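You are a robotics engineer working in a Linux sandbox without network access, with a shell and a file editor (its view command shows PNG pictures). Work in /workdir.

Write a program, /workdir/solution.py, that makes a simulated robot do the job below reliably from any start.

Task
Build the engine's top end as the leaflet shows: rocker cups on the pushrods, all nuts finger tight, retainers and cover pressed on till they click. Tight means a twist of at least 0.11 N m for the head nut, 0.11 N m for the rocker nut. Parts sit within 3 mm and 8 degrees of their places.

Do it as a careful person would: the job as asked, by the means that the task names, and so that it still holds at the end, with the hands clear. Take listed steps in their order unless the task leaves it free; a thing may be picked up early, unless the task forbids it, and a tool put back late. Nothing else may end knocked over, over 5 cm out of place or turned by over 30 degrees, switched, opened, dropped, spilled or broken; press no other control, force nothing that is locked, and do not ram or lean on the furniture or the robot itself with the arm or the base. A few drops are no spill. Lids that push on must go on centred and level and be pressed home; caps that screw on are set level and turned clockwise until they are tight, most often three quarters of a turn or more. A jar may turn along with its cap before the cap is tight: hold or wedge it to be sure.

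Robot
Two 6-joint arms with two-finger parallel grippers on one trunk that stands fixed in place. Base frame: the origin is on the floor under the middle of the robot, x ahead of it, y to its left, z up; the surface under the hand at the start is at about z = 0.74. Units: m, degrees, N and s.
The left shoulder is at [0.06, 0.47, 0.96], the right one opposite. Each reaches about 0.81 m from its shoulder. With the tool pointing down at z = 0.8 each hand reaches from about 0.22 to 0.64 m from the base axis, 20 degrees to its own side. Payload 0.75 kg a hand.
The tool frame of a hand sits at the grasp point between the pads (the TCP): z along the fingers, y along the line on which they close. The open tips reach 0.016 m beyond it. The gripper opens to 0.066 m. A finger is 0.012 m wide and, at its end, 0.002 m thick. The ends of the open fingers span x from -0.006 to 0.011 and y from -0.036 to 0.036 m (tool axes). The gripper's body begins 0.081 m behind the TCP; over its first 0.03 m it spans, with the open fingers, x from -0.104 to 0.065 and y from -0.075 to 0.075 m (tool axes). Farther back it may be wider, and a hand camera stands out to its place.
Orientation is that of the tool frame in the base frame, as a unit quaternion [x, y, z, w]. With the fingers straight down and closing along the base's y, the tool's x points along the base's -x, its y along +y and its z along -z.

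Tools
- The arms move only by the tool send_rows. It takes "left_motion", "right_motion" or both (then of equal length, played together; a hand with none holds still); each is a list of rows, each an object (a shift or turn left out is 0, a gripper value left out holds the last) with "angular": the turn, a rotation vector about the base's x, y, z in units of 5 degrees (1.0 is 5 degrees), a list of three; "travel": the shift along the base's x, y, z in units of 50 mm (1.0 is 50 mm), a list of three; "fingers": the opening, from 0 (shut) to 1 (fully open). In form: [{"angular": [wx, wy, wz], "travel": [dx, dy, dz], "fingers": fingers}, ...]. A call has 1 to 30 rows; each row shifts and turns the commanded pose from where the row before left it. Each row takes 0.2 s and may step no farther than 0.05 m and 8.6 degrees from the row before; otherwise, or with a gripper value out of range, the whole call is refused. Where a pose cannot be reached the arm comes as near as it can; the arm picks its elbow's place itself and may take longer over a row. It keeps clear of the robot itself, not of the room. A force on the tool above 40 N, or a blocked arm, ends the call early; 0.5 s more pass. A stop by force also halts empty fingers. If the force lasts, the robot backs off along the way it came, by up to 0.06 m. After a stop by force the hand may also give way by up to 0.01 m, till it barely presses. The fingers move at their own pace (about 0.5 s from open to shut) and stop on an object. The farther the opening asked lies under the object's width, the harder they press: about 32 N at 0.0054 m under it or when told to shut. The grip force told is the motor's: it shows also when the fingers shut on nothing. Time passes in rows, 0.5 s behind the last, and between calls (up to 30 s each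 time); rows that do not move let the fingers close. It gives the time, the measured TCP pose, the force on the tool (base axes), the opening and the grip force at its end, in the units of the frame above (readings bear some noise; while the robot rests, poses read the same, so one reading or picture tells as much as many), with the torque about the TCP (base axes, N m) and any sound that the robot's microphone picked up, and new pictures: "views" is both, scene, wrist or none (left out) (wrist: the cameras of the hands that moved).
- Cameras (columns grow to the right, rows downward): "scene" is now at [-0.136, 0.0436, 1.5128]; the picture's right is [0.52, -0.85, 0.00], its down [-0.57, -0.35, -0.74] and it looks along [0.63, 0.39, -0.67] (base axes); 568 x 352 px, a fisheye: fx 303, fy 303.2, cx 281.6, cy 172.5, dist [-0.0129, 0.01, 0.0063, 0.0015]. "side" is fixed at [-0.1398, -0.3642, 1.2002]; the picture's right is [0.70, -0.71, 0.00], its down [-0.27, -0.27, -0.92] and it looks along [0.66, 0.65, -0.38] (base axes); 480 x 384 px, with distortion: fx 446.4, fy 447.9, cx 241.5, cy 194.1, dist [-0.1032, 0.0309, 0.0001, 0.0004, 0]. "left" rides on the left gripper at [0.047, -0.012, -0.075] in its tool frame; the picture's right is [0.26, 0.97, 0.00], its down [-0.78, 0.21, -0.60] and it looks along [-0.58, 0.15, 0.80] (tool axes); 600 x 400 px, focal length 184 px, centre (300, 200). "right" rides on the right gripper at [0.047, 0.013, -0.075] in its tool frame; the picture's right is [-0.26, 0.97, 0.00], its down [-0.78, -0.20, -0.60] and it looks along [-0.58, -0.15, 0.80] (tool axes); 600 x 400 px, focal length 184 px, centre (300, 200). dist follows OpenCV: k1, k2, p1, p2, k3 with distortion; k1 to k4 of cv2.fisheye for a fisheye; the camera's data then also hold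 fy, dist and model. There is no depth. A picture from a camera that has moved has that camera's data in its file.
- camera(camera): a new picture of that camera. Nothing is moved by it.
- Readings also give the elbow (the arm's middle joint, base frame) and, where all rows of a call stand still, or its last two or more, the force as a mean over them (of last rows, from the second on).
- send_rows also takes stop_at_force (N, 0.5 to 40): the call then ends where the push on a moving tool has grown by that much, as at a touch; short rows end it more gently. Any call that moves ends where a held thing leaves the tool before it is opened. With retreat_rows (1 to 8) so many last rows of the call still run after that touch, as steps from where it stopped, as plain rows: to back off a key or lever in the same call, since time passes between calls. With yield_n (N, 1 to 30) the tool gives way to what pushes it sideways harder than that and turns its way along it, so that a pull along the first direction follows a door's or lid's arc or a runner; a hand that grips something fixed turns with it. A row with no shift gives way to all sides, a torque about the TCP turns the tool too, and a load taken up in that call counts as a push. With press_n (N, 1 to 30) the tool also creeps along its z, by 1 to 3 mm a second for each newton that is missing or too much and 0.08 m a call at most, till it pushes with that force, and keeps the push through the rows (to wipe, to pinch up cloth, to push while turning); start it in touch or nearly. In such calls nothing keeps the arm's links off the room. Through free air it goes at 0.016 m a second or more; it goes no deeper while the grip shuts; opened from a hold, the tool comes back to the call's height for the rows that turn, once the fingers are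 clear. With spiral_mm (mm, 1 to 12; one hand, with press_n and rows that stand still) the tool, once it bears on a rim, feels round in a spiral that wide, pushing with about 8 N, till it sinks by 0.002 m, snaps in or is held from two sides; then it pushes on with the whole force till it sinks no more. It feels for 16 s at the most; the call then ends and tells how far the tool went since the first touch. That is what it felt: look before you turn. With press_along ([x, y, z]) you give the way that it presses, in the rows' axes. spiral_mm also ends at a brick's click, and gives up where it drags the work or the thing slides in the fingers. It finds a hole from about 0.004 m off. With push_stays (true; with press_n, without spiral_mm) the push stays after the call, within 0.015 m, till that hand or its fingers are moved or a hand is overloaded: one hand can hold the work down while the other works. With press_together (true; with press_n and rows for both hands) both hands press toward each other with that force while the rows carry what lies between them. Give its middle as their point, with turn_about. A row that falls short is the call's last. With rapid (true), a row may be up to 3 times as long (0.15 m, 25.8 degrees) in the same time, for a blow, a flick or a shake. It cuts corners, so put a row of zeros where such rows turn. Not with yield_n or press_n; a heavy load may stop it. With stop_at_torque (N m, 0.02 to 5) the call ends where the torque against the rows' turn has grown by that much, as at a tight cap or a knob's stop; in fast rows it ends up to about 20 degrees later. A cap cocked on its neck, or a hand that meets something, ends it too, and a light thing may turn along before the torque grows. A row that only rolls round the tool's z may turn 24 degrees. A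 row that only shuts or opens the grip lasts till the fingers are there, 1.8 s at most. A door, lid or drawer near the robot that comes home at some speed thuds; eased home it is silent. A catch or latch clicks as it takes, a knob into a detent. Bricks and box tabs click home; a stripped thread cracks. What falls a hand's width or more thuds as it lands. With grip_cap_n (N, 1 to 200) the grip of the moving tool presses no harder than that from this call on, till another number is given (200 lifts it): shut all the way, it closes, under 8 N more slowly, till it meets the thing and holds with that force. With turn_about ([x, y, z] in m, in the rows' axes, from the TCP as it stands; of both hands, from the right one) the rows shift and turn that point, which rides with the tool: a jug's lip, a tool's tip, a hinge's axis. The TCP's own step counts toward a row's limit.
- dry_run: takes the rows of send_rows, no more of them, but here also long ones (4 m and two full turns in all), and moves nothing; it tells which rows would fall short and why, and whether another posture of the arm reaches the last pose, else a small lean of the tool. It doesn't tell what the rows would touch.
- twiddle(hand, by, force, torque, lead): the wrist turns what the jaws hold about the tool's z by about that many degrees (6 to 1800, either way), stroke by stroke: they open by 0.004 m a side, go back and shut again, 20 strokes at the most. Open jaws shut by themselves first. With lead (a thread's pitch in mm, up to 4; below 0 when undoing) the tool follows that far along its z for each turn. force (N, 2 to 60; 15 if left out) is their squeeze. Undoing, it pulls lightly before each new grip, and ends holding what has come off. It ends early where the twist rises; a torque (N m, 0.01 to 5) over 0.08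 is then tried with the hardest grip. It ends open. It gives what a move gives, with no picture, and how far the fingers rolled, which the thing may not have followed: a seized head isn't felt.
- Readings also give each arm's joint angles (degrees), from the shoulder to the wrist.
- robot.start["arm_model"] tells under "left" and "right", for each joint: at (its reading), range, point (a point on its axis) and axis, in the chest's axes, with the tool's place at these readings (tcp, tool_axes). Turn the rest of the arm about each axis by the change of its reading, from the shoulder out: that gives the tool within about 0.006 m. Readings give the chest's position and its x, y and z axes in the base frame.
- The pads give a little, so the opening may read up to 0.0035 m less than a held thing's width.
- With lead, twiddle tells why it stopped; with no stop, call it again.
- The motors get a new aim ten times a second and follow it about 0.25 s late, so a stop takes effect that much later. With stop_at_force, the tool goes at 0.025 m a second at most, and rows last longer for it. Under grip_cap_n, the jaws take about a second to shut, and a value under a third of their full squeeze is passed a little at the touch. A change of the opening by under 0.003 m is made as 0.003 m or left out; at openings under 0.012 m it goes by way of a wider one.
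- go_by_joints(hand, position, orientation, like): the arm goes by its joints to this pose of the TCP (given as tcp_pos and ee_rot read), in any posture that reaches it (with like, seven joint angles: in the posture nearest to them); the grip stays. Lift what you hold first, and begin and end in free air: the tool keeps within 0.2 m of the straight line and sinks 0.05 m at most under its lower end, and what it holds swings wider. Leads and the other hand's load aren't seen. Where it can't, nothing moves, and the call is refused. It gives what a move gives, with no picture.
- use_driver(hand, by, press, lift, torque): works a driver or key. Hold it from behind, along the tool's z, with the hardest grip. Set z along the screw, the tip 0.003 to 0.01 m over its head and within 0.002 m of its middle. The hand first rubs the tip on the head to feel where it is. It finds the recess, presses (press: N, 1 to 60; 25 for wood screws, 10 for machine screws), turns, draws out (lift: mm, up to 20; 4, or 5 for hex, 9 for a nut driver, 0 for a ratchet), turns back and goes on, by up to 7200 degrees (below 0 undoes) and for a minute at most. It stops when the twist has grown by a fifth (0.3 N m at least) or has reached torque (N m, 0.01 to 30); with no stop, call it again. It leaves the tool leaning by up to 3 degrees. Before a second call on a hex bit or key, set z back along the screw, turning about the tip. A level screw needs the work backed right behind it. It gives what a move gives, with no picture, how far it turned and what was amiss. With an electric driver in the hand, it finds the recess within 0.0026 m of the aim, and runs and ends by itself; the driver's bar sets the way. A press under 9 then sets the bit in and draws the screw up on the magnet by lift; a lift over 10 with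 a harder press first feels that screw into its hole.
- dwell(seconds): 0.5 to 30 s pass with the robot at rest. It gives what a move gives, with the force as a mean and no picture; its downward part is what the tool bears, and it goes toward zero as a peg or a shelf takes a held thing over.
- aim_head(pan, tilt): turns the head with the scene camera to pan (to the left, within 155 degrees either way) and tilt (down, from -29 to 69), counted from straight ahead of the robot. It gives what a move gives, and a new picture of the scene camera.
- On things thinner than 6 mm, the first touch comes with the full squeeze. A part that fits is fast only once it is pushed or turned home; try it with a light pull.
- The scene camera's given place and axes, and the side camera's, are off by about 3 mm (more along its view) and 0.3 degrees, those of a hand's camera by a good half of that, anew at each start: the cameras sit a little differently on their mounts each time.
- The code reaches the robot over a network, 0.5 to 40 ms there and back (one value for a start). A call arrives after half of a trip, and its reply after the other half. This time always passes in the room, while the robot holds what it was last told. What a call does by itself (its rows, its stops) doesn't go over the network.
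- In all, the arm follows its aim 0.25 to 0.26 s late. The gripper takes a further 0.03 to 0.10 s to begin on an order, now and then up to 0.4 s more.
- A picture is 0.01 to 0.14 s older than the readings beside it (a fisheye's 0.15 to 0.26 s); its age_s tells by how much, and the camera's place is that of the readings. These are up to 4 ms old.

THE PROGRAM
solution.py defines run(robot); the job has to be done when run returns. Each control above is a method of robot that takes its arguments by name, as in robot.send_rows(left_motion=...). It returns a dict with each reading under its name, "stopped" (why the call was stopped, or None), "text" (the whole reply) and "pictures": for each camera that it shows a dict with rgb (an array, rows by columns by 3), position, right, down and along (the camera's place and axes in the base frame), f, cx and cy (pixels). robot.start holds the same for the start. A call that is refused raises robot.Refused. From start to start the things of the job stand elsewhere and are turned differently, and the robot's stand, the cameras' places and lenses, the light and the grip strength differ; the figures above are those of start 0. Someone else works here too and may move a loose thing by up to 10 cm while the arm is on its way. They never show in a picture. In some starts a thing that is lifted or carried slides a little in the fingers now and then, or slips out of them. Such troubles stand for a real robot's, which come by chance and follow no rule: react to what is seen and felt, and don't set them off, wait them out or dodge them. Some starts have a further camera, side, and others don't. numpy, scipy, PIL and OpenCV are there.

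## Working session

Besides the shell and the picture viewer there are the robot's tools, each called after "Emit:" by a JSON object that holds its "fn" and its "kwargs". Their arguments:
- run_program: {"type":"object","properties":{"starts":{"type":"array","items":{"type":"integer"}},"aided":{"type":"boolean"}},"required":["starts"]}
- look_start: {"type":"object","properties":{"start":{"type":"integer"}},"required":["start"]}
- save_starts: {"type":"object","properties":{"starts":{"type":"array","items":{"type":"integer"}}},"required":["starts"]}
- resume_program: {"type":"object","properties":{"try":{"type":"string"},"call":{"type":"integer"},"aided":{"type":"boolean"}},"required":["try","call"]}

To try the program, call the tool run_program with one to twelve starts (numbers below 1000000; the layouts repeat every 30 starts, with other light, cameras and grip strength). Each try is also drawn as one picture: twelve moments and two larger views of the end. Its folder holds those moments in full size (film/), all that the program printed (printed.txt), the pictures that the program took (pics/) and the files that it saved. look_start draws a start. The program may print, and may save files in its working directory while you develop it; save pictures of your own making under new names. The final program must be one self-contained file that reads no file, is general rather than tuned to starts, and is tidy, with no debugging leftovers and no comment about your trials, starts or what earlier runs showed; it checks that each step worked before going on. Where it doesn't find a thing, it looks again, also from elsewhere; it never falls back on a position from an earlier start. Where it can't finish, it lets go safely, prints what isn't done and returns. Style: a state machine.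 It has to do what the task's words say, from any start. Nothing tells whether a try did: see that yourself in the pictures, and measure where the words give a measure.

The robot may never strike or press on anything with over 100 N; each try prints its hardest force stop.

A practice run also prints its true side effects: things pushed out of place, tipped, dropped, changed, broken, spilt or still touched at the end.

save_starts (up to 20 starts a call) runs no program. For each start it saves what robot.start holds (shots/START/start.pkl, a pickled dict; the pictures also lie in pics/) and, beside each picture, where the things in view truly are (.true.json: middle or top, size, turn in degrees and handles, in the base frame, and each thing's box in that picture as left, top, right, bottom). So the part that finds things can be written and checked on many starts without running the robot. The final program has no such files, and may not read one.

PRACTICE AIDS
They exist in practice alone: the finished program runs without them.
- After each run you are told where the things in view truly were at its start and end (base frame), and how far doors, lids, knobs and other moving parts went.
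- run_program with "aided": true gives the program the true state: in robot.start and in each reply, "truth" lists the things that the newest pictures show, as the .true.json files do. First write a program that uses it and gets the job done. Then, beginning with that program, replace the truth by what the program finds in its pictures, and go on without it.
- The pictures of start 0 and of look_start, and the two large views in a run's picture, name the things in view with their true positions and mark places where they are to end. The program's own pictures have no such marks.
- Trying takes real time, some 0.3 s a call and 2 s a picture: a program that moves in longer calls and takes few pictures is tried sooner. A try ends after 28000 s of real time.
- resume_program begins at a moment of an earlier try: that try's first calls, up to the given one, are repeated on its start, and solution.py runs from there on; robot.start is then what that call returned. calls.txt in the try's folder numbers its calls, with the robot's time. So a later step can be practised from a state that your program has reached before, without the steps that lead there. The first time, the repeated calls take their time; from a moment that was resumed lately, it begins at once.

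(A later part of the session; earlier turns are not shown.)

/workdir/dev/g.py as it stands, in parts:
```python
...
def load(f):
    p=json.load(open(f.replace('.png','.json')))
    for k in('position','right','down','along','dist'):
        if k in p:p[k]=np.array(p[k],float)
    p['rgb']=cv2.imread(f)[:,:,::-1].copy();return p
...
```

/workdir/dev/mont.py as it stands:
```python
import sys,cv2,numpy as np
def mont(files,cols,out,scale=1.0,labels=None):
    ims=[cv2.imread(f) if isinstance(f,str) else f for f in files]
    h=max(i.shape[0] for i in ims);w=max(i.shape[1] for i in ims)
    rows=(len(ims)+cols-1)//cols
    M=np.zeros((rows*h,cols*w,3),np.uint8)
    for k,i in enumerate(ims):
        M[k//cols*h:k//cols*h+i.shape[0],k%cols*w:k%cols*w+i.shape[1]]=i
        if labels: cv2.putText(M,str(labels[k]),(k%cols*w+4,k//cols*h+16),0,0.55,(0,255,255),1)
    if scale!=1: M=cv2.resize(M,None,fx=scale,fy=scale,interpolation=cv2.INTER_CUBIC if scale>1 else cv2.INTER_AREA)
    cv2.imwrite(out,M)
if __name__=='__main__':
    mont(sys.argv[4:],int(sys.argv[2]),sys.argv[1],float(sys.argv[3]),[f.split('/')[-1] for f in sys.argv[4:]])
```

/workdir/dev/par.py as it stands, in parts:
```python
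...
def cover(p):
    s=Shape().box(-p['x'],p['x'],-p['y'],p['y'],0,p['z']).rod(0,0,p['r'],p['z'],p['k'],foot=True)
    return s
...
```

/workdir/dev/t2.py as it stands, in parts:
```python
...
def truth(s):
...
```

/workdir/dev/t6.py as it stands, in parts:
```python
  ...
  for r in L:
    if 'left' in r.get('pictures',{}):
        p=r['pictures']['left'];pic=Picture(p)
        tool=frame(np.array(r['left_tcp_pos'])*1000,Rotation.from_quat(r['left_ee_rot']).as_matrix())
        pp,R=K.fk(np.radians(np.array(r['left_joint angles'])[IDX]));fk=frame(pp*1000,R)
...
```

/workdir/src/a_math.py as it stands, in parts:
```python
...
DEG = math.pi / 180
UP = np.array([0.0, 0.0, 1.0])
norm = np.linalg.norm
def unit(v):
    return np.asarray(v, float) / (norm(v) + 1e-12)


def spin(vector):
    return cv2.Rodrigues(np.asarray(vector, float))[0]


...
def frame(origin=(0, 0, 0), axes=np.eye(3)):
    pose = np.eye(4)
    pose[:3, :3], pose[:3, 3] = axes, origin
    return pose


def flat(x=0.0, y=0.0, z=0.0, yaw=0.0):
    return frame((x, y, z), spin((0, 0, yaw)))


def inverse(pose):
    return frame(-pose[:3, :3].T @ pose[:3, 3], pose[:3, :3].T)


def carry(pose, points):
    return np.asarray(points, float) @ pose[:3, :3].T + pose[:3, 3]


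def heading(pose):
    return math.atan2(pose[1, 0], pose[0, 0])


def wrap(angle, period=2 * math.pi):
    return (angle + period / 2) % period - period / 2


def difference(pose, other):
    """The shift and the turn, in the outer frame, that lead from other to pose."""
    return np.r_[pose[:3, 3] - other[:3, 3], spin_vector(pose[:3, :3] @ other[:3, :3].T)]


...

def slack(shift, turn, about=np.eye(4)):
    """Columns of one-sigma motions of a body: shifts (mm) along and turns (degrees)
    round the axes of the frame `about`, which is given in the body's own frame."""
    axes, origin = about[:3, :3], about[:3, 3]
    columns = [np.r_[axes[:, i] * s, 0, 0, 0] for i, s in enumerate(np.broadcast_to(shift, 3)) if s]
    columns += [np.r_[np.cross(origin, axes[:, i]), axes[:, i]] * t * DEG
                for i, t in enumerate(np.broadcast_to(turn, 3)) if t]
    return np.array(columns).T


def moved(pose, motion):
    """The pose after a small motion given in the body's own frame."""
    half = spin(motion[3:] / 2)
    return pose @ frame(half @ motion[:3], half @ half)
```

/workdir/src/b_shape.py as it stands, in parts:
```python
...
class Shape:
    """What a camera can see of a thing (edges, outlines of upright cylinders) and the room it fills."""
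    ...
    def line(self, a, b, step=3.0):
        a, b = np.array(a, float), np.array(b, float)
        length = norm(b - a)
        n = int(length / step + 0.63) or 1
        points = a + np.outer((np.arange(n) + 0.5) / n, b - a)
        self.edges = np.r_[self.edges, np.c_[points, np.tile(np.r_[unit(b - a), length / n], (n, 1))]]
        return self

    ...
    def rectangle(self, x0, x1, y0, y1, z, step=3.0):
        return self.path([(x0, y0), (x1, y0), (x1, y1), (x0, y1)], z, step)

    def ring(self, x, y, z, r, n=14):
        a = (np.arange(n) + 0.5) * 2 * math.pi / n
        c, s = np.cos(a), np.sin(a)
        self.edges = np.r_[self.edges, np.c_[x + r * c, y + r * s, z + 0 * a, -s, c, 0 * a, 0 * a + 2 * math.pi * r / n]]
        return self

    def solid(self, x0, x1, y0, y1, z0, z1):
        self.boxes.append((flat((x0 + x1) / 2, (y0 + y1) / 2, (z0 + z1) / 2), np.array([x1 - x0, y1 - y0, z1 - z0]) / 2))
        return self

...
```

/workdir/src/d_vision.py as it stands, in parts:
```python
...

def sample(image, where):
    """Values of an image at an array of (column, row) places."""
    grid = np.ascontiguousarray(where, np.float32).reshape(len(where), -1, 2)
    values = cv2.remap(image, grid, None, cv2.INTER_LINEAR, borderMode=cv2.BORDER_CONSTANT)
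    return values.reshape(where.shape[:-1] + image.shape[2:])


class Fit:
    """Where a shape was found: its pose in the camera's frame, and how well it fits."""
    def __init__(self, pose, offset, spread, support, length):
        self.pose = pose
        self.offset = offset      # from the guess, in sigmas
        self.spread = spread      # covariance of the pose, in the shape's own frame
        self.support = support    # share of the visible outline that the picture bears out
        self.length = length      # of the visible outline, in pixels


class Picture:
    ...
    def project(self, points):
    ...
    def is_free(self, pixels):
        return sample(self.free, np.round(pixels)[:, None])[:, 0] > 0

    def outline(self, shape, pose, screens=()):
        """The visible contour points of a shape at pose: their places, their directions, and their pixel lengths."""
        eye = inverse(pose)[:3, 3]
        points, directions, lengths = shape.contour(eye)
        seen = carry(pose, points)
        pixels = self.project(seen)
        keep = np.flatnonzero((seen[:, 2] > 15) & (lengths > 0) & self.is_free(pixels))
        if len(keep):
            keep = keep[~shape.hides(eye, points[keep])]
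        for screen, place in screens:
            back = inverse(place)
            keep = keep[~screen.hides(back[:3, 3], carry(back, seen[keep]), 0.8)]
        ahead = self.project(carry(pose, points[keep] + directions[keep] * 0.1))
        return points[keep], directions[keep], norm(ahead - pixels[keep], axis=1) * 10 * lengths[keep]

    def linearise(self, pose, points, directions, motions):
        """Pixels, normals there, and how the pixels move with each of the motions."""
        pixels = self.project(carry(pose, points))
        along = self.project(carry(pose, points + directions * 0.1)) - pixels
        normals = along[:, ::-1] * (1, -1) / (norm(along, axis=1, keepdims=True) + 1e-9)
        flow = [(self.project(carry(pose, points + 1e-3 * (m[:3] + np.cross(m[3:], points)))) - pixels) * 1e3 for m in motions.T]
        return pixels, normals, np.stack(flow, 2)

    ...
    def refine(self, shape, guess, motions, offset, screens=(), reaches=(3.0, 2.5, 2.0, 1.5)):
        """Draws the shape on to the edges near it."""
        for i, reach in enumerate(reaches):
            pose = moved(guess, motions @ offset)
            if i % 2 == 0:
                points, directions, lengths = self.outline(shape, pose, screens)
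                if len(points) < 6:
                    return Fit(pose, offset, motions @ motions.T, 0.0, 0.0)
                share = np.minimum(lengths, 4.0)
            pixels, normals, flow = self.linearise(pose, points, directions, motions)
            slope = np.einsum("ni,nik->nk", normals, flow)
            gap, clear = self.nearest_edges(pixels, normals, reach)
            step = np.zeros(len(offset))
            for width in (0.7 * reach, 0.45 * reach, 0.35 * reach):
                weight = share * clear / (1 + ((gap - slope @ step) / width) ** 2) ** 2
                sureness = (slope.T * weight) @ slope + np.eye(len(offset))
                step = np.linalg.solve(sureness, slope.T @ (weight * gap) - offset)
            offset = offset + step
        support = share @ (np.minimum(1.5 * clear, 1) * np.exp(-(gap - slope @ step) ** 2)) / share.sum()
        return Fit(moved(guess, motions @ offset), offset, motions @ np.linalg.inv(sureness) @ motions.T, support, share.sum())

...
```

```bash
cd /workdir/src; python3 - <<'E'
s=open('a_math.py').read()
s=s.replace('''def slack(''','''def adjoint(pose):
    """Turns a motion given in a body's own frame into the same motion in the outer frame."""
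    (x, y, z), axes = pose[:3, 3], pose[:3, :3]
    result = np.zeros((6, 6))
    result[:3, :3] = result[3:, 3:] = axes
    result[:3, 3:] = np.array([[0, -z, y], [z, 0, -x], [-y, x, 0]]) @ axes
    return result


def raised(pose, height):
    return frame(pose[:3, 3] + height * UP, pose[:3, :3])


def slack(''')
open('a_math.py','w').write(s)
s=open('d_vision.py').read()
s=s.replace("self.spread = spread      # covariance of the pose, in the shape's own frame","self.spread = spread      # covariance of the offset")
s=s.replace("return Fit(pose, offset, motions @ motions.T, 0.0, 0.0)","return Fit(pose, offset, np.eye(len(offset)), 0.0, 0.0)")
s=s.replace("motions @ np.linalg.inv(sureness) @ motions.T, support","np.linalg.inv(sureness), support")
s=s.replace('''    def outline(self''','''    def cover(self, points, margin=2):
        """Takes the convex body round these points out of the picture's use."""
        corners = np.round(np.clip(self.project(points), -4000, 4000)).astype(np.int32)
        hull = cv2.convexHull(corners)
        cv2.fillConvexPoly(self.free, hull, 0)
        cv2.polylines(self.free, [hull], True, 0, 2 * margin)

    def outline(self''')
s+='''
    def tints(self, table):
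        """For each colour in TINTS, how likely each pixel is to show it; table lists points that lie mostly on the table."""
        level = np.log(self.colour + 12)
        tint = level - level[..., 1:2] * (1, 0, 1)
        pixels = self.project(table)
        seen = sample(tint, pixels[self.is_free(pixels)][:, None])[:, 0]
        green = seen[:, 0] + seen[:, 2]
        tint -= np.median(seen[(green < np.percentile(green, 60)) & (seen[:, 0] < np.percentile(seen[:, 0], 50))], axis=0)
        odds = {name: np.exp(-0.5 * (((tint - middle) / width) ** 2).sum(2)) for name, (middle, width) in TINTS.items()}
        total = sum(odds.values()) + 0.02
        return {name: (value / total).astype(np.float32) for name, value in odds.items()}

    def sweep(self, shape, camera, guess, span, step, yaws, screens=(), count=3):
        """Upright poses round a guess at which the shape's outline runs best with the picture's edges."""
        shifts = np.mgrid[-span:span + 0.1:step, -span:span + 0.1:step, 0:1].reshape(3, -1).T
        grain = cv2.GaussianBlur(self.grain * self.free[..., None], (0, 0), 0.8)
        back, found = inverse(camera), []
        for yaw in yaws:
            pose = frame(guess[:3, 3], spin(yaw * UP) @ guess[:3, :3])
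            points, directions, lengths = self.outline(shape, back @ pose, screens)
            if len(points) < 6:
                continue
            pick = np.linspace(0, len(points) - 1, min(len(points), 200)).astype(int)
            _, normals, _ = self.linearise(back @ pose, points[pick], directions[pick], np.eye(6)[:, :1])
            share = np.minimum(lengths[pick], 4.0)
            doubled = np.c_[normals[:, 0] ** 2 - normals[:, 1] ** 2, 2 * normals[:, 0] * normals[:, 1]] * share[:, None]
            where = self.project(carry(back @ pose, points[pick]) + (shifts @ back[:3, :3].T)[:, None])
            score = (sample(grain, where) * doubled).sum((1, 2)) / share.sum()
            found.append((score.max(), frame(pose[:3, 3] + shifts[score.argmax()], pose[:3, :3])))
        return [pose for _, pose in sorted(found, key=lambda f: -f[0])[:count]]
'''
s=s.replace('''def sample(''','''# Log ratios against the table: red to green, brightness, blue to green; and how much they scatter.
TINTS = {
    "table": ((0.0, -0.1, 0.0), (0.06, 0.35, 0.05)),
    "copper": ((0.5, 0.0, -0.25), (0.12, 0.3, 0.09)),
    "metal": ((0.11, 0.1, 0.14), (0.07, 0.3, 0.05)),
    "wood": ((0.24, 0.38, -0.13), (0.08, 0.25, 0.07)),
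    "red": ((1.0, -0.6, 0.06), (0.25, 0.4, 0.12)),
    "blue": ((-0.12, -0.25, 0.44), (0.13, 0.35, 0.12)),
    "paper": ((0.07, 0.65, 0.16), (0.07, 0.13, 0.06)),
    "dark": ((0.2, -0.9, 0.16), (0.1, 0.3, 0.07)),
}


def sample(''')
open('d_vision.py','w').write(s)
E
cat > c_parts.py <<'E'
# ------------------------------------------------------------------ the kit
# The engine's parts share their axes: x along the long side, y toward the pushrods, z up from the part's foot.

TABLE = 740.0
STUDS = [(-54, -43), (54, 43), (54, -43), (-54, 43)]
DOWEL_HOLES = [(-54, -10), (54, -10)]
VALVES = [(-21, -24), (21, -24)]
ROCKER_STUDS = [(-21, 0), (21, 0)]
PUSHROD_HOLES = [(-21, 26), (21, 26)]
DECK = 82.0
STUD = 40.7
HEAD = 31.6


def hexagon(radius):
    return [(radius * math.cos(i * math.pi / 3), radius * math.sin(i * math.pi / 3)) for i in range(6)]


def block_shape():
    """Its origin lies on the deck."""
    shape = Shape().solid(-62, 62, -52, 52, -75, 0).rectangle(-62, 62, -52, 52, 0, 4).ring(0, -15, 0, 28.1, 40)
    shape.solid(-68.9, 68.9, -57.8, 57.8, -63, -9.5).rectangle(-68.9, 68.9, -57.8, 57.8, -9.5, 4)
    shape.solid(-88.8, 88.8, -74.2, 74.2, -DECK, -74.9).rectangle(-88.8, 88.8, -74.2, 74.2, -74.9, 5)
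    for x, y in STUDS:
        shape.rod(x, y, 3.7, 0, STUD).ring(math.copysign(79.3, x), math.copysign(64.3, y), -69.9, 4.7)
    for x, y in DOWEL_HOLES:
        shape.ring(x, y, 0, 5.2)
    for x, y in PUSHROD_HOLES:
        shape.ring(x, y, 0, 3.7)
    return shape


def gasket_shape():
    shape = Shape().rectangle(-62, 62, -52, 52, 2).ring(0, -15, 2, 27.5, 40)
    shape.solid(-62, 62, 12.5, 52, 0, 2).solid(-62, 62, -52, -42.5, 0, 2)
    shape.solid(-62, -27.5, -52, 52, 0, 2).solid(27.5, 62, -52, 52, 0, 2)
    for holes, radius in ((STUDS, 4.7), (DOWEL_HOLES, 5.4), (PUSHROD_HOLES, 4.95)):
        for x, y in holes:
            shape.ring(x, y, 2, radius)
    return shape


def head_shape():
    top = Shape().solid(-68.8, 68.8, -57.8, 57.8, -HEAD + 2, -0.55).rectangle(-68.8, 68.8, -57.8, 57.8, -0.55, 4)
    top.solid(-62, 62, -52, 52, -HEAD, 0).solid(-11, 11, -66, -57, -27, -5)
    top.solid(-34, 34, -40, 40, 0, 5.9).rectangle(-34, 34, -40, 40, 5.9).box(-27.5, 27.5, -7.45, 7.45, 5.9, 25, foot=False)
    for holes, z, radius in ((STUDS, 0, 4.5), (DOWEL_HOLES, 0, 5.3), (PUSHROD_HOLES, 5.9, 3.6)):
        for x, y in holes:
            top.ring(x, y, z, radius)
    for x, y in ROCKER_STUDS:
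        top.rod(x, y, 5.9, 25, 41.5).rod(x, y, 2.75, 41.5, 57.4)
    for x, y in VALVES:
        top.rod(x, y, 6.05, 5.9, 12.6, foot=True).rod(x, y, 2.65, 12.6, 37.7)
    return Shape().add(top, flat(z=HEAD))


def nut_shape(radius, bore, height, flange=0.0):
    shape = Shape().path(hexagon(radius), height, 2).path(hexagon(bore), height, 2)
    shape.cylinders.append((0, 0, radius * 0.87, 0, height))
    for x, y in hexagon(radius):
        shape.line((x, y, 2 if flange else 0), (x, y, height), 2)
    return shape.ring(0, 0, 0.8, flange, 20) if flange else shape.path(hexagon(radius), 0, 2)


def rocker_shape():
    shape = Shape().ring(0, 0, 12, 3.15).ring(0, 0, 12, 7.45, 20).ring(0, 25.1, 12, 7.4, 16).ring(0, 25.1, 15, 3.9)
    for side in (-1, 1):
        for z in (0, 12):
            shape.line((side * 6.4, -6, z), (side * 3.5, -30.9, z), 2).line((side * 6.4, 6, z), (side * 6.1, 21, z), 2)
    shape.line((-3.5, -30.9, 12), (3.5, -30.9, 12), 2)
    shape.cylinders += [(0, 0, 7.4, 0, 12), (0, 25.1, 7.4, 0, 12), (0, 25.1, 3.9, 0, 15)]
    return shape.solid(-3.5, 3.5, -30.9, 0, 0, 12).solid(-4.8, 4.8, -18, 0, 0, 12).solid(-6.1, 6.1, -7, 25, 0, 12)


def tray_shape():
    """Its origin lies on the board, in the middle of the row of head nuts."""
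    shape = Shape().rectangle(-120.6, 126.5, -29.4, 207, 0, 6).solid(-120.6, 126.5, -29.4, 207, -10, 0)
    return shape.box(8, 113, 159.7, 200, 0, 34.7, 4).box(-111.8, -12, 159.4, 197, 0, 7, 4, foot=False)


def leaflet_shape():
    """Its origin lies in the middle of the lower edge; it leans back toward y."""
    shape = Shape()
    corners = [(-210, 0, 0), (210, 0, 0), (210, 145, 262), (-210, 145, 262)]
    for a, b in zip(corners, corners[1:] + corners[:1]):
        shape.line(a, b, 8)
    shape.boxes.append((frame((0, 73, 130), spin((math.atan2(262, 145), 0, 0))), np.array([210, 150, 0.5])))
    return shape


def disc(radius, z, inner=0.0):
    """Points spread over a level disc or ring."""
    i = np.arange(24)
    r = np.sqrt(inner ** 2 + (radius ** 2 - inner ** 2) * (i + 0.5) / 24)
    return np.c_[r * np.cos(2.4 * i), r * np.sin(2.4 * i), 0 * r + z]


class Kind:
    """A sort of thing: how it looks, and how the fingers take it."""

    def __init__(self, name, shape, height, period=None, rest=0.0, tints=(), width=0.0, closings=None,
                 at=(0.0, 0.0), low=0.0, pinch=(3.3, 15.0), spare=12.0, force=200):
        self.name, self.shape, self.height = name, shape, height
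        self.period = period and period * DEG    # the turn after which it looks the same; None if it is round
        self.rest = rest                         # height of its origin over the table, where it is laid out
        self.tints = tints                       # colour, points that show it, weight
        self.width = width                       # between the pads
        self.closings = closings                 # headings of the line on which the fingers close; None for any
        self.at = np.array([*at, 0.0])           # the middle of the grip, seen from above
        self.low = low                           # how far over its origin the fingertips stay
        self.pinch = np.array([pinch[0], 0.0, pinch[1]])    # the point of the tool that comes over or on that middle
        self.spare = spare                       # the fingers come this much wider than the part
        self.force = force


BLOCK = Kind("block", block_shape(), STUD, 360, DECK, [("metal", disc(50, 0), 1), ("blue", disc(95, -75, 70), 4)])
TRAY = Kind("tray", tray_shape(), 35, 360, 10, [("wood", disc(115, 0), 1)], at=(3, 89))
LEAFLET = Kind("leaflet", leaflet_shape(), 262, 360, 0, [("paper", disc(60, 40) * (2.5, 0.3, 1), 1)])
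GASKET = Kind("gasket", gasket_shape(), 2, 360, 14, [("copper", disc(55, 2), 1)],
              39.5, (90, 270), (0, 32.25), -3.5, (3.0, 12.0), 9.0, 14)
CYLINDER_HEAD = Kind("head", head_shape(), 89, 360, 0, [("metal", disc(60, HEAD), 1), ("table", disc(110, 0, 90), 0.5)],
                     14.9, (90, 270), low=HEAD + 8, pinch=(1.5, 8.0), spare=11.0)
COVER = Kind("cover", Shape().box(-38, 38, -44, 44, 0, 74).rod(0, 0, 14, 74, 88.8, foot=True), 88.8, 180, 0,
             [("red", disc(40, 55), 1)], 28, low=75.5, pinch=(2.0, 10.0), spare=16.0)
DOWEL = Kind("dowel", Shape().rod(0, 0, 4.9, 0, 20, foot=True), 20, width=10, low=11)
HEAD_NUT = Kind("head nut", nut_shape(7.4, 4.8, 22, 8.7), 22, 60, width=13, closings=range(30, 360, 60), low=7, pinch=(0.0, 8.0))
SPRING = Kind("spring", Shape().rod(0, 0, 9.5, 0, 21, foot=True).ring(0, 0, 21, 7.7, 20), 22, width=19.5, low=9, pinch=(2.5, 10.0))
RETAINER = Kind("retainer", Shape().rod(0, 0, 9.9, 0, 7.8, foot=True).ring(0, 0, 7.8, 3.5), 8, width=19.8, low=1.8)
PUSHROD = Kind("pushrod", Shape().rod(0, 0, 2.9, 0, 109, foot=True, step=3), 109, width=6, low=85, pinch=(3.0, 7.0), spare=14.0)
ROCKER = Kind("rocker", rocker_shape(), 15, 360, width=14.9, closings=(0, 180), low=2.5, pinch=(3.0, 12.0), spare=11.0)
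ROCKER_NUT = Kind("rocker nut", nut_shape(7.95, 3.55, 14), 14, 60, width=13.8, closings=range(30, 360, 60), low=3, pinch=(0.0, 10.0))

TRAY_PLACES = {
    DOWEL: [(-87, 180), (-37, 180)],
    HEAD_NUT: [(-87, 0), (-29, 0), (29, 0), (87, 0)],
    SPRING: [(-87, 120), (-37, 120)],
    RETAINER: [(-87, 60), (-37, 60)],
    PUSHROD: [(33, 180), (88, 180)],
    ROCKER: [(23, 90.7), (68, 90.7)],
    ROCKER_NUT: [(110, 60), (110, 120)],
}

# ------------------------------------------------------------------ the hand (tool frame)

OPEN = 66.0
TIP = 15.6
TIP_CORNERS = np.array([(-1.5, 0, TIP), (8.2, 0, TIP)])


def finger_section(z):
    """Back and front of a finger at z, and where its inner and outer face lie beyond half the gap."""
    up = TIP - z
    return -1.5 - 0.35 * up, 8.2 + 0.207 * up, 0.0, 2.2 + 0.42 * up


def finger_points(levels):
    sections = [(finger_section(z), z) for z in levels]
    return np.array([(x, y, z) for (back, front, inner, outer), z in sections
                     for x in np.linspace(back, front, 4) for y in (inner, outer)])


FINGER = finger_points((TIP, 12, 8, 4, 0, -5, -10, -16, -22, -29, -36, -44, -55))
KNUCKLE = np.array([(x, y, z) for y in (5, 16, 27) for x, z in
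                    ((22, -43), (28, -45), (32, -52), (31, -59), (26, -64), (26, -70), (-27, -70), (-27, -55))], float)
BODY = np.r_[np.mgrid[-104:66:13, -75:76:15, -81:-80].reshape(3, -1).T,
             np.array([(x, y, z) for z in (-110, -150, -190) for x in (-104, -50, 10, 65) for y in (-75, 0, 75)]),
             np.array([(x, y, z) for x, z in ((35, -70), (48, -66), (62, -62), (72, -80)) for y in (-34, -12, 10)])]


def both_sides(points, gap):
    return [(points + (0, gap / 2, 0)) * (1, side, 1) for side in (-1, 1)]


def hand_points(gap):
    return np.concatenate(both_sides(FINGER, gap) + both_sides(KNUCKLE, gap) + [BODY])


def finger_shape(gap):
    """The edges of the fingers that the hand's camera sees against the room."""
    shape = Shape()
    for side in (-1, 1):
        y = gap / 2
        shape.line((-1.5, side * y, TIP), (8.2, side * y, TIP), 1.5)
        shape.line((-1.5, side * y, TIP), (-19.2, side * (y + 4.75), -35), 2.5)
        shape.line((8.2, side * (y + 2.2), TIP), (16.0, side * (y + 18.05), -22), 2.5)
    return shape


def pointing(yaw, tilt=0.0, roll=0.0):
    """Tool axes with the fingers down, the camera looking toward yaw, and the fingers leaning that way by tilt."""
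    return spin(yaw * UP) @ spin((0, -tilt, 0)) @ spin((roll, 0, 0)) @ np.diag([-1.0, 1.0, -1.0])
E
cat > e_arm.py <<'E'
# ------------------------------------------------------------------ the arm

MOVING = [0, 1, 3, 4, 5, 6]
WRIST = 200.0    # from the wrist's middle to the grasp point
REACH = 596.0    # from the shoulder to the wrist, short of a straight elbow


class Chain:
    """The joints of the left arm, as the robot describes them."""

    def __init__(self, start):
        model = start["arm_model"]["left"]
        chest = frame(np.array(start["chest position"]) * 1000)
        self.rest = np.radians(model["at"])[MOVING]
        self.limits = np.radians(model["range"])[MOVING]
        self.points = carry(chest, np.array(model["point"])[MOVING] * 1000)
        self.axes = np.array([unit(model["axis"][j]) for j in MOVING])
        self.tool = chest @ frame(np.array(model["tcp"]) * 1000, Rotation.from_matrix(np.array(model["tool_axes"]).T).as_matrix())
        self.shoulder = self.points[1]

    def forward(self, q):
        """The tool's pose, and the motion that each joint gives it (base frame, about the grasp point)."""
        turn, shift, points, axes = np.eye(3), np.zeros(3), np.zeros((6, 3)), np.zeros((6, 3))
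        for j in range(6):
            points[j], axes[j] = turn @ self.points[j] + shift, turn @ self.axes[j]
            turn = turn @ spin(self.axes[j] * (q[j] - self.rest[j]))
            shift = points[j] - turn @ self.points[j]
        pose = frame(shift, turn) @ self.tool
        return pose, np.c_[np.cross(axes, pose[:3, 3] - points), axes].T

    def pose(self, q):
        return self.forward(q)[0]

    def loads(self, q):
        """How hard the hand's weight turns each joint: the lever, in units of 0.3 m."""
        pose, motions = self.forward(q)
        return -(motions[2] + np.cross(motions[3:].T, -120 * pose[:3, 2])[:, 2]) / 300

    def seed(self, pose):
        """Joint angles with the elbow up that bring the tool near to pose."""
        away = pose[:3, 3] - WRIST * pose[:3, 2] - self.shoulder
        bearing = math.atan2(away[1], away[0])
        bend = math.acos(min(norm(away) / 606, 0.99))
        rise = math.atan2(away[2], norm(away[:2]))
        facing = math.atan2(-pose[0, 1], pose[1, 1])
        return np.array([-bearing, 78.7 * DEG - bend - rise, 11.3 * DEG + 2 * bend, 0, 90 * DEG + rise - bend, wrap(facing - bearing)])


class Stiction:
    """How far the aim of each joint must lead before the joint follows; learnt from every free move."""

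    def __init__(self):
        self.terms = np.zeros((6, 4))    # sag, sag by load, friction, friction by load
        self.terms[:, 0] = np.radians([0, -0.2, -0.1, 0, 0, 0])
        self.terms[:, 1] = np.radians([0, -0.7, -0.4, 0, 0, 0])
        self.terms[:, 2] = np.radians([0.25, 0.5, 0.4, 0.4, 0.35, 0.3])
        self.terms[:, 3] = np.radians([0, 0.5, 0.4, 0, 0, 0])
        self.spread = np.tile(np.diag(np.radians([0.3, 0.4, 0.2, 0.25]) ** 2), (6, 1, 1))

    @staticmethod
    def features(loads, ways):
        return np.c_[np.ones(6), loads, ways, ways * abs(loads)]

    def lead(self, loads, ways):
        return (self.features(loads, ways) * self.terms).sum(1)

    def doubt(self, degrees):
        self.spread[:, 0, 0] += np.radians(degrees) ** 2

    def learn(self, loads, ways, leads):
        self.spread += np.diag(np.radians([0.04, 0.005, 0.02, 0.005]) ** 2)
        for j, feature in enumerate(self.features(loads, ways)):
            if ways[j]:
                gain = self.spread[j] @ feature / (feature @ self.spread[j] @ feature + (0.15 * DEG) ** 2)
                self.terms[j] += gain * (leads[j] - feature @ self.terms[j])
                self.spread[j] -= np.outer(gain, feature @ self.spread[j])


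class Arm:
    """Moves the left arm by its joint angles, leading each joint's aim through its friction."""

    def __init__(self, robot):
        self.robot = robot
        self.chain = Chain(robot.start)
        self.stiction = Stiction()
        self.take(robot.start)
        self.aim = self.q.copy()
        self.opening = OPEN
        self.aim_known = False

    def take(self, reply):
        """Notes a reply; the rounded joint angles are sharpened with the tool's pose."""
        q = np.radians(reply["left_joint angles"])[MOVING]
        read = frame(np.array(reply["left_tcp_pos"]) * 1000, Rotation.from_quat(reply["left_ee_rot"]).as_matrix())
        pose, motions = self.chain.forward(q)
        weights = np.r_[np.full(3, 1 / 0.06), np.full(3, 1 / (0.06 * DEG))]
        slope = np.r_[motions * weights[:, None], np.eye(6) / (0.04 * DEG)]
        self.q = q + np.linalg.lstsq(slope, np.r_[difference(read, pose) * weights, np.zeros(6)], rcond=None)[0]
        self.reply = reply
        self.gap = reply["left_finger_gap"] * 1000
        return reply

    def rows(self, aims):
        rows, last = [], self.chain.pose(self.aim)
        for aim in aims:
            step = difference(self.chain.pose(aim), last)
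            parts = int(max(norm(step[:3]) / 46, norm(step[3:]) / (8 * DEG))) + 1
            for share in np.arange(1, parts + 1) / parts:
                pose = self.chain.pose(self.aim + share * (aim - self.aim))
                step, last = difference(pose, last), pose
                rows.append({"travel": (step[:3] / 50).tolist(), "angular": (step[3:] / (5 * DEG)).tolist()})
            self.aim = aim
        return rows

    def send(self, rows, look=False, **options):
        for first in range(0, len(rows), 30):
            views = "wrist" if look and first + 30 >= len(rows) else "none"
            reply = self.take(self.robot.send_rows(left_motion=rows[first:first + 30], views=views, **options))
            if reply["stopped"] or "out of reach" in reply["text"]:
                self.lose_aim()
                return False
        return True

    def lose_aim(self):
        """After a call in which the robot changed the aim by itself."""
        self.aim = self.q + self.stiction.lead(self.chain.loads(self.q), np.zeros(6))
        self.aim_known = False

    def fix_aim(self):
        """Tells the robot the aim outright; for free air only."""
        pose = self.chain.pose(self.aim)
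        self.take(self.robot.go_by_joints(hand="left", position=(pose[:3, 3] / 1000).tolist(),
                                          orientation=Rotation.from_matrix(pose[:3, :3]).as_quat().tolist(),
                                          like=np.insert(np.degrees(self.q), 2, 0.0).tolist()))
        self.aim_known = True

    def follow(self, path, opening=None, look=False, free=True):
        """Runs through a list of joint angles, one for each row. Tells whether the call ran to its end."""
        before, ways, aims = self.q, np.zeros(6), []
        path = np.array(path)
        for i, (q, step) in enumerate(zip(path, np.diff(np.r_[[self.q], path], axis=0))):
            ways = np.where(abs(step) > 1e-5, np.sign(step), ways)
            if i == 0:
                aims.append(self.q + self.stiction.lead(self.chain.loads(self.q), 0.8 * ways))
            aims.append(q + self.stiction.lead(self.chain.loads(q), ways))
        rows = self.rows(aims) + [{}]
        if opening is not None:
            rows[0]["fingers"], self.opening = opening / OPEN, opening
        done = self.send(rows, look)
        if done and free and self.aim_known:
            turned = ((self.q - np.r_[[before], path]) * ways).max(0) > 0.15 * DEG
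            asked = ((path[-1] - np.r_[[before], path]) * ways).max(0) > 0.3 * DEG
            self.stiction.learn(self.chain.loads(self.q), ways * (turned | asked), self.aim - self.q)
        return done

    def fingers(self, opening, look=False, **options):
        self.opening = opening
        return self.send([{"fingers": opening / OPEN}], look, **options)
E
cat > f_world.py <<'E'
# ------------------------------------------------------------------ where things are, and where the hand truly is

OFFSETS, SAGS, DRIFT, FLANGE, MOUNT = (slice(6 * i, 6 * i + 6) for i in range(5))
DRIFT_SIZE = np.radians([0.08, 0.08, 0.1, 0.2, 0.2, 0.25])
HAND = "hand"


class Thing:
    def __init__(self, kind, pose, parent, slot):
        self.kind = kind
        self.pose = pose          # in its parent's frame
        self.parent = parent      # a thing, HAND, or None for the room
        self.slot = slot          # of its pose's error in the filter
        self.watched = False      # fitted by itself, not as a piece of its parent
        self.shape = kind.shape
        self.support = None       # in the newest picture; None if it was hardly in view


class World:
    """A Kalman filter over the errors of the arm's readings, the camera's mount and the poses of all things."""

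    def __init__(self, chain, start):
        self.chain = chain
        tool = frame(np.array(start["left_tcp_pos"]) * 1000, Rotation.from_quat(start["left_ee_rot"]).as_matrix())
        self.mount = inverse(tool) @ Picture(start["pictures"]["left"]).pose
        self.flange = np.eye(4)
        self.errors = np.zeros(18)
        self.spread = np.diag(np.r_[np.radians([0.4, 0.4, 0.6, 1.2, 1.2, 1.5]), np.radians([0.01, 0.3, 0.3, 0.8, 0.8, 0.01]), DRIFT_SIZE,
                                    3, 3, 2, np.radians([2, 2, 2]), 1, 1, 3, np.radians([0.12, 0.12, 0.12])] ** 2)
        self.things = []
        self.q = chain.rest

    def true_angles(self, q):
        return q + self.errors[OFFSETS] + self.errors[SAGS] * self.chain.loads(q) + self.errors[DRIFT]

    def tool(self, q=None):
        return self.chain.pose(self.true_angles(self.q if q is None else q)) @ self.flange

    def solve(self, pose, q=None):
        """The joint readings at which the tool truly has this pose, or None if there are none."""
        wanted = pose @ inverse(self.flange)
        if norm(wanted[:3, 3] - WRIST * wanted[:3, 2] - self.chain.shoulder) > REACH + 7:
            return None
        q = self.chain.seed(wanted) if q is None else self.true_angles(q)
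        for _ in range(20):
            reached, motions = self.chain.forward(q)
            step = np.linalg.solve(motions, difference(wanted, reached))
            q = q + step * min(1.0, 0.4 / (abs(step).max() + 1e-12))
            if abs(step).max() < 1e-4:
                q = q - (self.true_angles(q - (self.true_angles(q) - q)) - (q - (self.true_angles(q) - q)))
                inside = (q > self.chain.limits[:, 0] + 0.1).all() and (q < self.chain.limits[:, 1] - 0.1).all()
                return q if inside and q[2] > 18 * DEG else None
        return None

    def arm_is_at(self, q):
        """The part of the arm's error that no model explains fades as the arm moves on, and new error grows."""
        keep = np.ones(len(self.spread))
        keep[DRIFT] = math.exp(-norm((q - self.q) * (1, 1, 1, 0.6, 0.6, 0.4)) / (30 * DEG) - 0.004)
        self.errors[DRIFT] *= keep[DRIFT]
        self.spread *= np.outer(keep, keep)
        self.spread[DRIFT, DRIFT] += np.diag((1 - keep[DRIFT] ** 2) * DRIFT_SIZE ** 2)
        self.q = q

    def add(self, kind, pose, parent=None):
        size = len(self.spread)
        self.spread = np.pad(self.spread, (0, 6))
        self.things.append(Thing(kind, pose, parent, slice(size, size + 6)))
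        return self.things[-1]

    def loosen(self, thing, motions):
        self.spread[thing.slot, thing.slot] += motions @ motions.T

    def put(self, thing, parent, pose, motions):
        """Forgets where a thing was."""
        thing.parent, thing.pose = parent, pose
        self.spread[thing.slot, :] = self.spread[:, thing.slot] = 0
        self.loosen(thing, motions)

    def pose(self, thing):
        if thing is None:
            return np.eye(4)
        return self.tool() if thing == HAND else self.pose(thing.parent) @ thing.pose

    def slopes(self, thing):
        """How each unknown of the filter moves a thing (base frame, about its origin)."""
        if thing is None:
            return np.zeros((6, len(self.spread)))
        if thing != HAND:
            slopes = self.slopes(thing.parent)
            slopes[:, thing.slot] += adjoint(self.pose(thing))
            return slopes
        pose, motions = self.chain.forward(self.true_angles(self.q))
        slopes = self.slopes(None)
        slopes[:, OFFSETS] = slopes[:, DRIFT] = adjoint(frame(pose[:3, 3])) @ motions
        slopes[:, SAGS] = slopes[:, OFFSETS] * self.chain.loads(self.q)
        slopes[:, FLANGE] = adjoint(pose @ self.flange)
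        return slopes

    def hand_over(self, thing, parent):
        """From now on the thing goes with another parent."""
        pose = self.pose(thing)
        change = np.eye(len(self.spread))
        change[thing.slot] = adjoint(inverse(pose)) @ (self.slopes(thing) - self.slopes(parent))
        self.spread = change @ self.spread @ change.T
        thing.parent, thing.pose = parent, inverse(self.pose(parent)) @ pose

    def correct(self, change):
        self.errors += change[:18]
        self.flange, self.mount = moved(self.flange, change[FLANGE]), moved(self.mount, change[MOUNT])
        for thing in self.things:
            thing.pose = moved(thing.pose, change[thing.slot])

    def tell(self, slopes, misses, sigmas):
        """Takes in what is known without a picture: slopes times the unknowns should come to misses."""
        gain = self.spread @ slopes.T @ np.linalg.inv(slopes @ self.spread @ slopes.T + np.diag(np.square(sigmas)))
        self.correct(gain @ misses)
        self.spread -= gain @ slopes @ self.spread

    def family(self, thing):
        """The shape of a thing with all that is fitted along with it."""
        shape = Shape().add(thing.shape)
        for child in self.things:
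            if child.parent is thing and not child.watched:
                shape.add(self.family(child), child.pose)
        return shape

    def camera(self):
        return self.tool() @ self.mount

    def observe(self, picture, thing, shape, screens=(), least=0.45):
        """Fits a thing in a picture of the hand's camera, and learns from it if the picture bears it out."""
        pose, camera = self.pose(thing), self.camera()
        slopes = self.slopes(thing) - self.slopes(HAND)
        slopes[:, MOUNT] -= adjoint(camera)
        slopes = adjoint(inverse(pose)) @ slopes
        floor = slack(0.12, 0.06)
        motions = np.linalg.cholesky(slopes @ self.spread @ slopes.T + floor @ floor.T)
        fit = picture.fit(shape, inverse(camera) @ pose, motions, screens)
        if fit.support > least:
            gain = self.spread @ slopes.T @ np.linalg.inv(motions).T
            self.correct(gain @ fit.offset)
            self.spread -= gain @ (np.eye(6) - fit.spread) @ gain.T
            self.spread = (self.spread + self.spread.T) / 2
        return fit

    def mask_fingers(self, picture, gap):
        for points in both_sides(FINGER, gap) + both_sides(KNUCKLE, gap):
            picture.cover(carry(inverse(self.mount), points))

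    def study(self, picture, gap):
        """Fits all watched things in a picture of the hand's camera, the best seen first."""
        self.mask_fingers(picture, gap)
        shapes = {thing: self.family(thing) for thing in self.things if thing.watched}

        def screens(thing):
            back = inverse(self.camera())
            return [(shape, back @ self.pose(other)) for other, shape in shapes.items() if other is not thing]

        back = inverse(self.camera())
        lengths = {thing: np.minimum(picture.outline(shape, back @ self.pose(thing), screens(thing))[2], 4).sum()
                   for thing, shape in shapes.items()}
        for thing in sorted(shapes, key=lambda t: -lengths[t]):
            wanted = lengths[thing] > (150 if thing.kind.tints else 25)
            thing.support = self.observe(picture, thing, shapes[thing], screens(thing)).support if wanted else None
E
cat > ../dev/v.py <<'E'
from g import *
import time
for _f in sorted(glob.glob('/workdir/src/*.py')): exec(compile(open(_f).read(),_f,'exec'))
exec(open('/workdir/dev/draw.py').read())
HAND_CAM=frame((47.2,-12.4,-75.6),Rotation.from_matrix([[0.2563,-0.7756,-0.5768],[0.9666,0.2055,0.1531],[-0.0002,-0.5968,0.8024]]).as_matrix())
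def maskf(pic,gap,cam=HAND_CAM,grow=4):
    for points in both_sides(FINGER, gap) + both_sides(KNUCKLE, gap): pic.cover(carry(inverse(cam), points),grow)
E
cat > ../dev/draw.py <<'E'
def draw(pic,items,s=3,box=None,gamma=1,flip=True,pad=12):
    im=pic.rgb[:,:,::-1].copy();im[pic.free==0]=im[pic.free==0]*.8+[30,0,0]
    im=(255*(im/255.)**gamma).astype(np.uint8)
    out=[]
    for it in items:
        pts,dr,l=pic.outline(it[0],it[1],it[2] if len(it)>2 else ())
        out.append(pic.project(carry(it[1],pts)))
    if box is None:
        a=np.vstack(out);box=(*np.maximum(a.min(0)-pad,0).astype(int),*np.minimum(a.max(0)+pad,im.shape[1::-1]).astype(int))
    if s>20: s=s/max(box[2]-box[0],box[3]-box[1])
    c=cv2.resize(im[box[1]:box[3],box[0]:box[2]],None,fx=s,fy=s,interpolation=cv2.INTER_CUBIC)
    for k,uv in enumerate(out):
        for u in uv: cv2.circle(c,tuple((((u-box[:2]+.5)*s-.5)*8).astype(int)),6,[(0,0,255),(0,255,0),(255,255,0),(255,0,255)][k%4],-1,cv2.LINE_AA,3)
    return cv2.rotate(c,cv2.ROTATE_180) if flip else c
E
cat > g_find.py <<'E'
# ------------------------------------------------------------------ finding the big things from afar

WORK_AREA = np.mgrid[120:860:8.0, -350:950:8.0, TABLE:TABLE + 1].reshape(3, -1).T


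def colour_peaks(picture, camera, tints, kind, places, count):
    """The places, out of a list, round which the picture shows the colours of a kind of thing."""
    back, score = inverse(camera), np.zeros(len(places))
    for name, points, weight in kind.tints:
        where = picture.project(carry(back, places[:, None] + points + kind.rest * UP))
        score += weight * sample(tints[name] * picture.free, where).mean(1)
    peaks = []
    while len(peaks) < count and score.max() > 0.2:
        peaks.append((places[score.argmax()] + kind.rest * UP, score.max()))
        score[norm(places - places[score.argmax()], axis=1) < 45] = 0
    return peaks


def find_from_afar(picture, camera, tints, kind, shape, screens=(), places=WORK_AREA):
    """The pose of a big thing that stands somewhere on the table, and how well the picture bears it out."""
    back, best = inverse(camera), (None, 0.0)
    centred = Shape().add(shape, flat(*-kind.at[:2] * (kind is TRAY)))
    peaks = colour_peaks(picture, camera, tints, kind, places, 3)
    for place, score in peaks:
        if score < 0.7 * peaks[0][1]:
            break
        size = np.ptp(shape.edges[:, :2], axis=0).max()
        yaws = np.arange(0, kind.period, 12 / size)
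        for pose in picture.sweep(centred, camera, frame(place), 0.16 * size + 8, 3 + size / 150, yaws, screens, 6):
            fit = picture.fit(centred, back @ pose, slack((3, 3, 1), (0, 0, 3)), screens, 1)
            if fit.support > best[1]:
                pose = camera @ fit.pose @ flat(*-kind.at[:2] * (kind is TRAY))
                best = flat(*pose[:2, 3], TABLE + kind.rest, heading(pose)), fit.support
    return best
E
cd ../dev; cat > t7.py <<'E'
from v import *
from t2 import truth
import sys
tr=Shape().add(TRAY.shape)
for k,ps in TRAY_PLACES.items():
    for x,y in ps: tr.add(k.shape,flat(x,y))
ims=[];R={}
for s in range(30):
    t0=time.time()
    pic=Picture(load(f'../shots/{s}/pics/000_scene.png'));cam=pic.pose
    tints=pic.tints(carry(inverse(cam),WORK_AREA[(WORK_AREA[:,0]>250)&(WORK_AREA[:,0]<650)]))
    o=truth(s);line=f'{s} ';items=[];scr=[];R[s]={}
    for k in(BLOCK,TRAY,GASKET,COVER,LEAFLET,CYLINDER_HEAD):
        sh=tr if k is TRAY else k.shape
        p,sup=find_from_afar(pic,cam,tints,k,sh,scr)
        if p is None: line+=f'{k.name} NONE | ';continue
        R[s][k.name]=p
        items.append((sh,inverse(cam)@p));scr.append(items[-1])
        if k.name in o: line+='%s %.2f d%.0f %.0f | '%(k.name,sup,norm((p-o[k.name])[:2,3]),wrap(heading(p)-heading(o[k.name]))/DEG)
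        else: line+='%s %.2f (%.0f %.0f %.0f) | '%(k.name,sup,*p[:2,3],heading(p)/DEG)
    print(line,'%.1fs'%(time.time()-t0))
    if s<6: ims.append(draw(pic,items,800,flip=False))
mont(ims,2,'../tmp/m.png');pickle.dump(R,open('../tmp/lay.pkl','wb'))
E
python3 t7.py
```

```text
0 block 0.50 (458 335 -90) | tray 0.52 d6 0 | gasket 0.78 d6 -0 | cover 0.72 (403 707 83) | leaflet 0.50 (704 232 91) | head 0.14 d858 76 |  16.3s
1 block 0.20 (801 978 154) | tray 0.51 d5 0 | gasket 0.78 d7 0 | cover 0.72 (507 749 56) | leaflet 0.39 (877 313 149) | head 0.12 d850 101 |  16.0s
2 block 0.57 (454 329 -90) | tray 0.59 d9 -0 | gasket 0.81 d14 -0 | cover 0.69 (532 707 50) | leaflet 0.80 (631 252 -89) | head 0.15 d868 155 |  14.1s
3 block 0.48 (502 337 -90) | tray 0.54 d4 0 | gasket 0.77 d7 -0 | cover 0.68 (530 715 61) | leaflet 0.42 (699 163 -90) | head 0.50 d14 0 |  14.8s
4 block 0.57 (455 341 -91) | tray 0.56 d2 0 | gasket 0.80 d1 -0 | cover 0.73 (321 670 128) | leaflet 0.48 (824 383 102) | head 0.12 d822 83 |  14.8s
5 block 0.47 (450 339 -90) | tray 0.55 d6 -0 | gasket 0.81 d5 0 | cover 0.69 (454 701 93) | leaflet 0.56 (683 135 90) | head 0.50 d12 -0 |  16.1s
6 block 0.51 (455 341 -90) | tray 0.56 d6 -0 | gasket 0.77 d9 -1 | cover 0.71 (469 715 84) | leaflet 0.33 (679 167 -85) | head 0.48 d4 -0 |  14.6s
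7 block 0.56 (444 342 -90) | tray 0.57 d7 0 | gasket 0.79 d7 -0 | cover 0.71 (421 748 88) | leaflet 0.40 (730 373 158) | head 0.49 d12 -179 |  15.8s
8 block 0.51 (442 335 -90) | tray 0.56 d7 -0 | gasket 0.81 d6 -0 | cover 0.74 (526 716 131) | leaflet 0.45 (905 387 102) | head 0.49 d14 -1 |  15.8s
9 block 0.50 (458 336 -90) | tray 0.48 d9 -0 | gasket 0.78 d10 0 | cover 0.68 (509 748 71) | leaflet 0.37 (896 352 102) | head 0.44 d8 1 |  16.8s
10 block 0.50 (456 344 -90) | tray 0.53 d9 -0 | gasket 0.81 d10 -0 | cover 0.76 (389 760 115) | leaflet 0.30 (686 196 -93) | head 0.45 d5 -0 |  17.1s
11 block 0.42 (502 339 -90) | tray 0.53 d3 -0 | gasket 0.77 d2 0 | cover 0.70 (406 749 86) | leaflet 0.35 (648 65 -96) | head 0.47 d9 0 |  14.5s
12 block 0.53 (394 390 -90) | tray 0.59 d7 -0 | gasket 0.55 d7 -0 | cover 0.72 (480 793 120) | leaflet 0.63 (885 399 79) | head 0.12 d889 98 |  16.0s
13 block 0.51 (449 335 -90) | tray 0.60 d5 0 | gasket 0.83 d10 0 | cover 0.76 (316 647 57) | leaflet 0.58 (674 191 90) | head 0.13 d880 165 |  12.7s
14 block 0.54 (453 338 -90) | tray 0.52 d2 -0 | gasket 0.79 d4 -1 | cover 0.71 (495 715 57) | leaflet 0.52 (612 218 -83) | head 0.14 d891 -173 |  17.4s
15 block 0.60 (457 341 -90) | tray 0.54 d2 0 | gasket 0.80 d2 -1 | cover 0.70 (292 705 84) | leaflet 0.63 (686 273 -94) | head 0.44 d4 0 |  14.8s
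16 block 0.55 (442 338 -90) | tray 0.55 d7 -0 | gasket 0.80 d5 1 | cover 0.73 (385 758 93) | leaflet 0.97 (712 221 103) | head 0.50 d13 -2 |  14.7s
17 block 0.19 (740 908 90) | tray 0.58 d3 0 | gasket 0.82 d5 -1 | cover 0.69 (495 748 55) | leaflet 0.52 (910 98 81) | head 0.13 d840 -153 |  16.9s
18 block 0.51 (447 335 -90) | tray 0.50 d4 -0 | gasket 0.76 d3 0 | cover 0.78 (319 660 58) | leaflet 0.57 (631 241 -88) | head 0.13 d884 -7 |  15.8s
19 block 0.59 (460 348 -89) | tray 0.59 d7 0 | gasket 0.82 d8 1 | cover 0.79 (311 731 61) | leaflet 0.69 (685 162 92) | head 0.14 d885 162 |  13.6s
20 block 0.47 (449 339 -90) | tray 0.52 d1 0 | gasket 0.74 d2 1 | cover 0.71 (377 752 109) | leaflet 0.43 (714 229 92) | head 0.40 d4 -1 |  17.5s
21 block 0.14 (674 906 89) | tray 0.51 d7 -0 | gasket 0.75 d9 -1 | cover 0.69 (399 677 85) | leaflet 0.44 (840 443 108) | head 0.14 d881 180 |  16.2s
22 block 0.52 (458 342 -90) | tray 0.51 d5 -0 | gasket 0.79 d4 -0 | cover 0.69 (367 632 123) | leaflet 0.44 (701 199 90) | head 0.14 d822 -176 |  15.8s
23 block 0.39 (506 339 -92) | tray 0.49 d1 -0 | gasket 0.79 d1 -0 | cover 0.71 (607 708 75) | leaflet 0.50 (725 283 -90) | head 0.14 d856 -179 |  16.3s
24 block 0.53 (446 339 -90) | tray 0.57 d4 0 | gasket 0.79 d1 -0 | cover 0.69 (459 763 57) | leaflet 0.44 (666 182 -90) | head 0.14 d882 66 |  17.7s
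25 block 0.40 (507 344 -89) | tray 0.55 d5 0 | gasket 0.78 d5 -0 | cover 0.71 (513 721 94) | leaflet 0.35 (786 282 92) | head 0.13 d850 177 |  20.9s
26 block 0.54 (458 338 -90) | tray 0.52 d3 -0 | gasket 0.79 d5 0 | cover 0.76 (357 652 54) | leaflet 0.55 (675 171 95) | head 0.48 d7 0 |  17.3s
27 block 0.51 (447 341 -90) | tray 0.55 d5 0 | gasket 0.78 d4 1 | cover 0.71 (361 757 116) | leaflet 0.36 (852 446 103) | head 0.15 d887 82 |  18.6s
28 block 0.53 (458 343 -89) | tray 0.57 d4 0 | gasket 0.82 d2 -0 | cover 0.77 (319 742 122) | leaflet 0.49 (769 299 92) | head 0.12 d836 74 |  19.0s
29 block 0.50 (453 337 -90) | tray 0.51 d4 0 | gasket 0.80 d5 1 | cover 0.71 (319 707 94) | leaflet 0.38 (715 178 93) | head 0.12 d860 -174 |  17.7s
```

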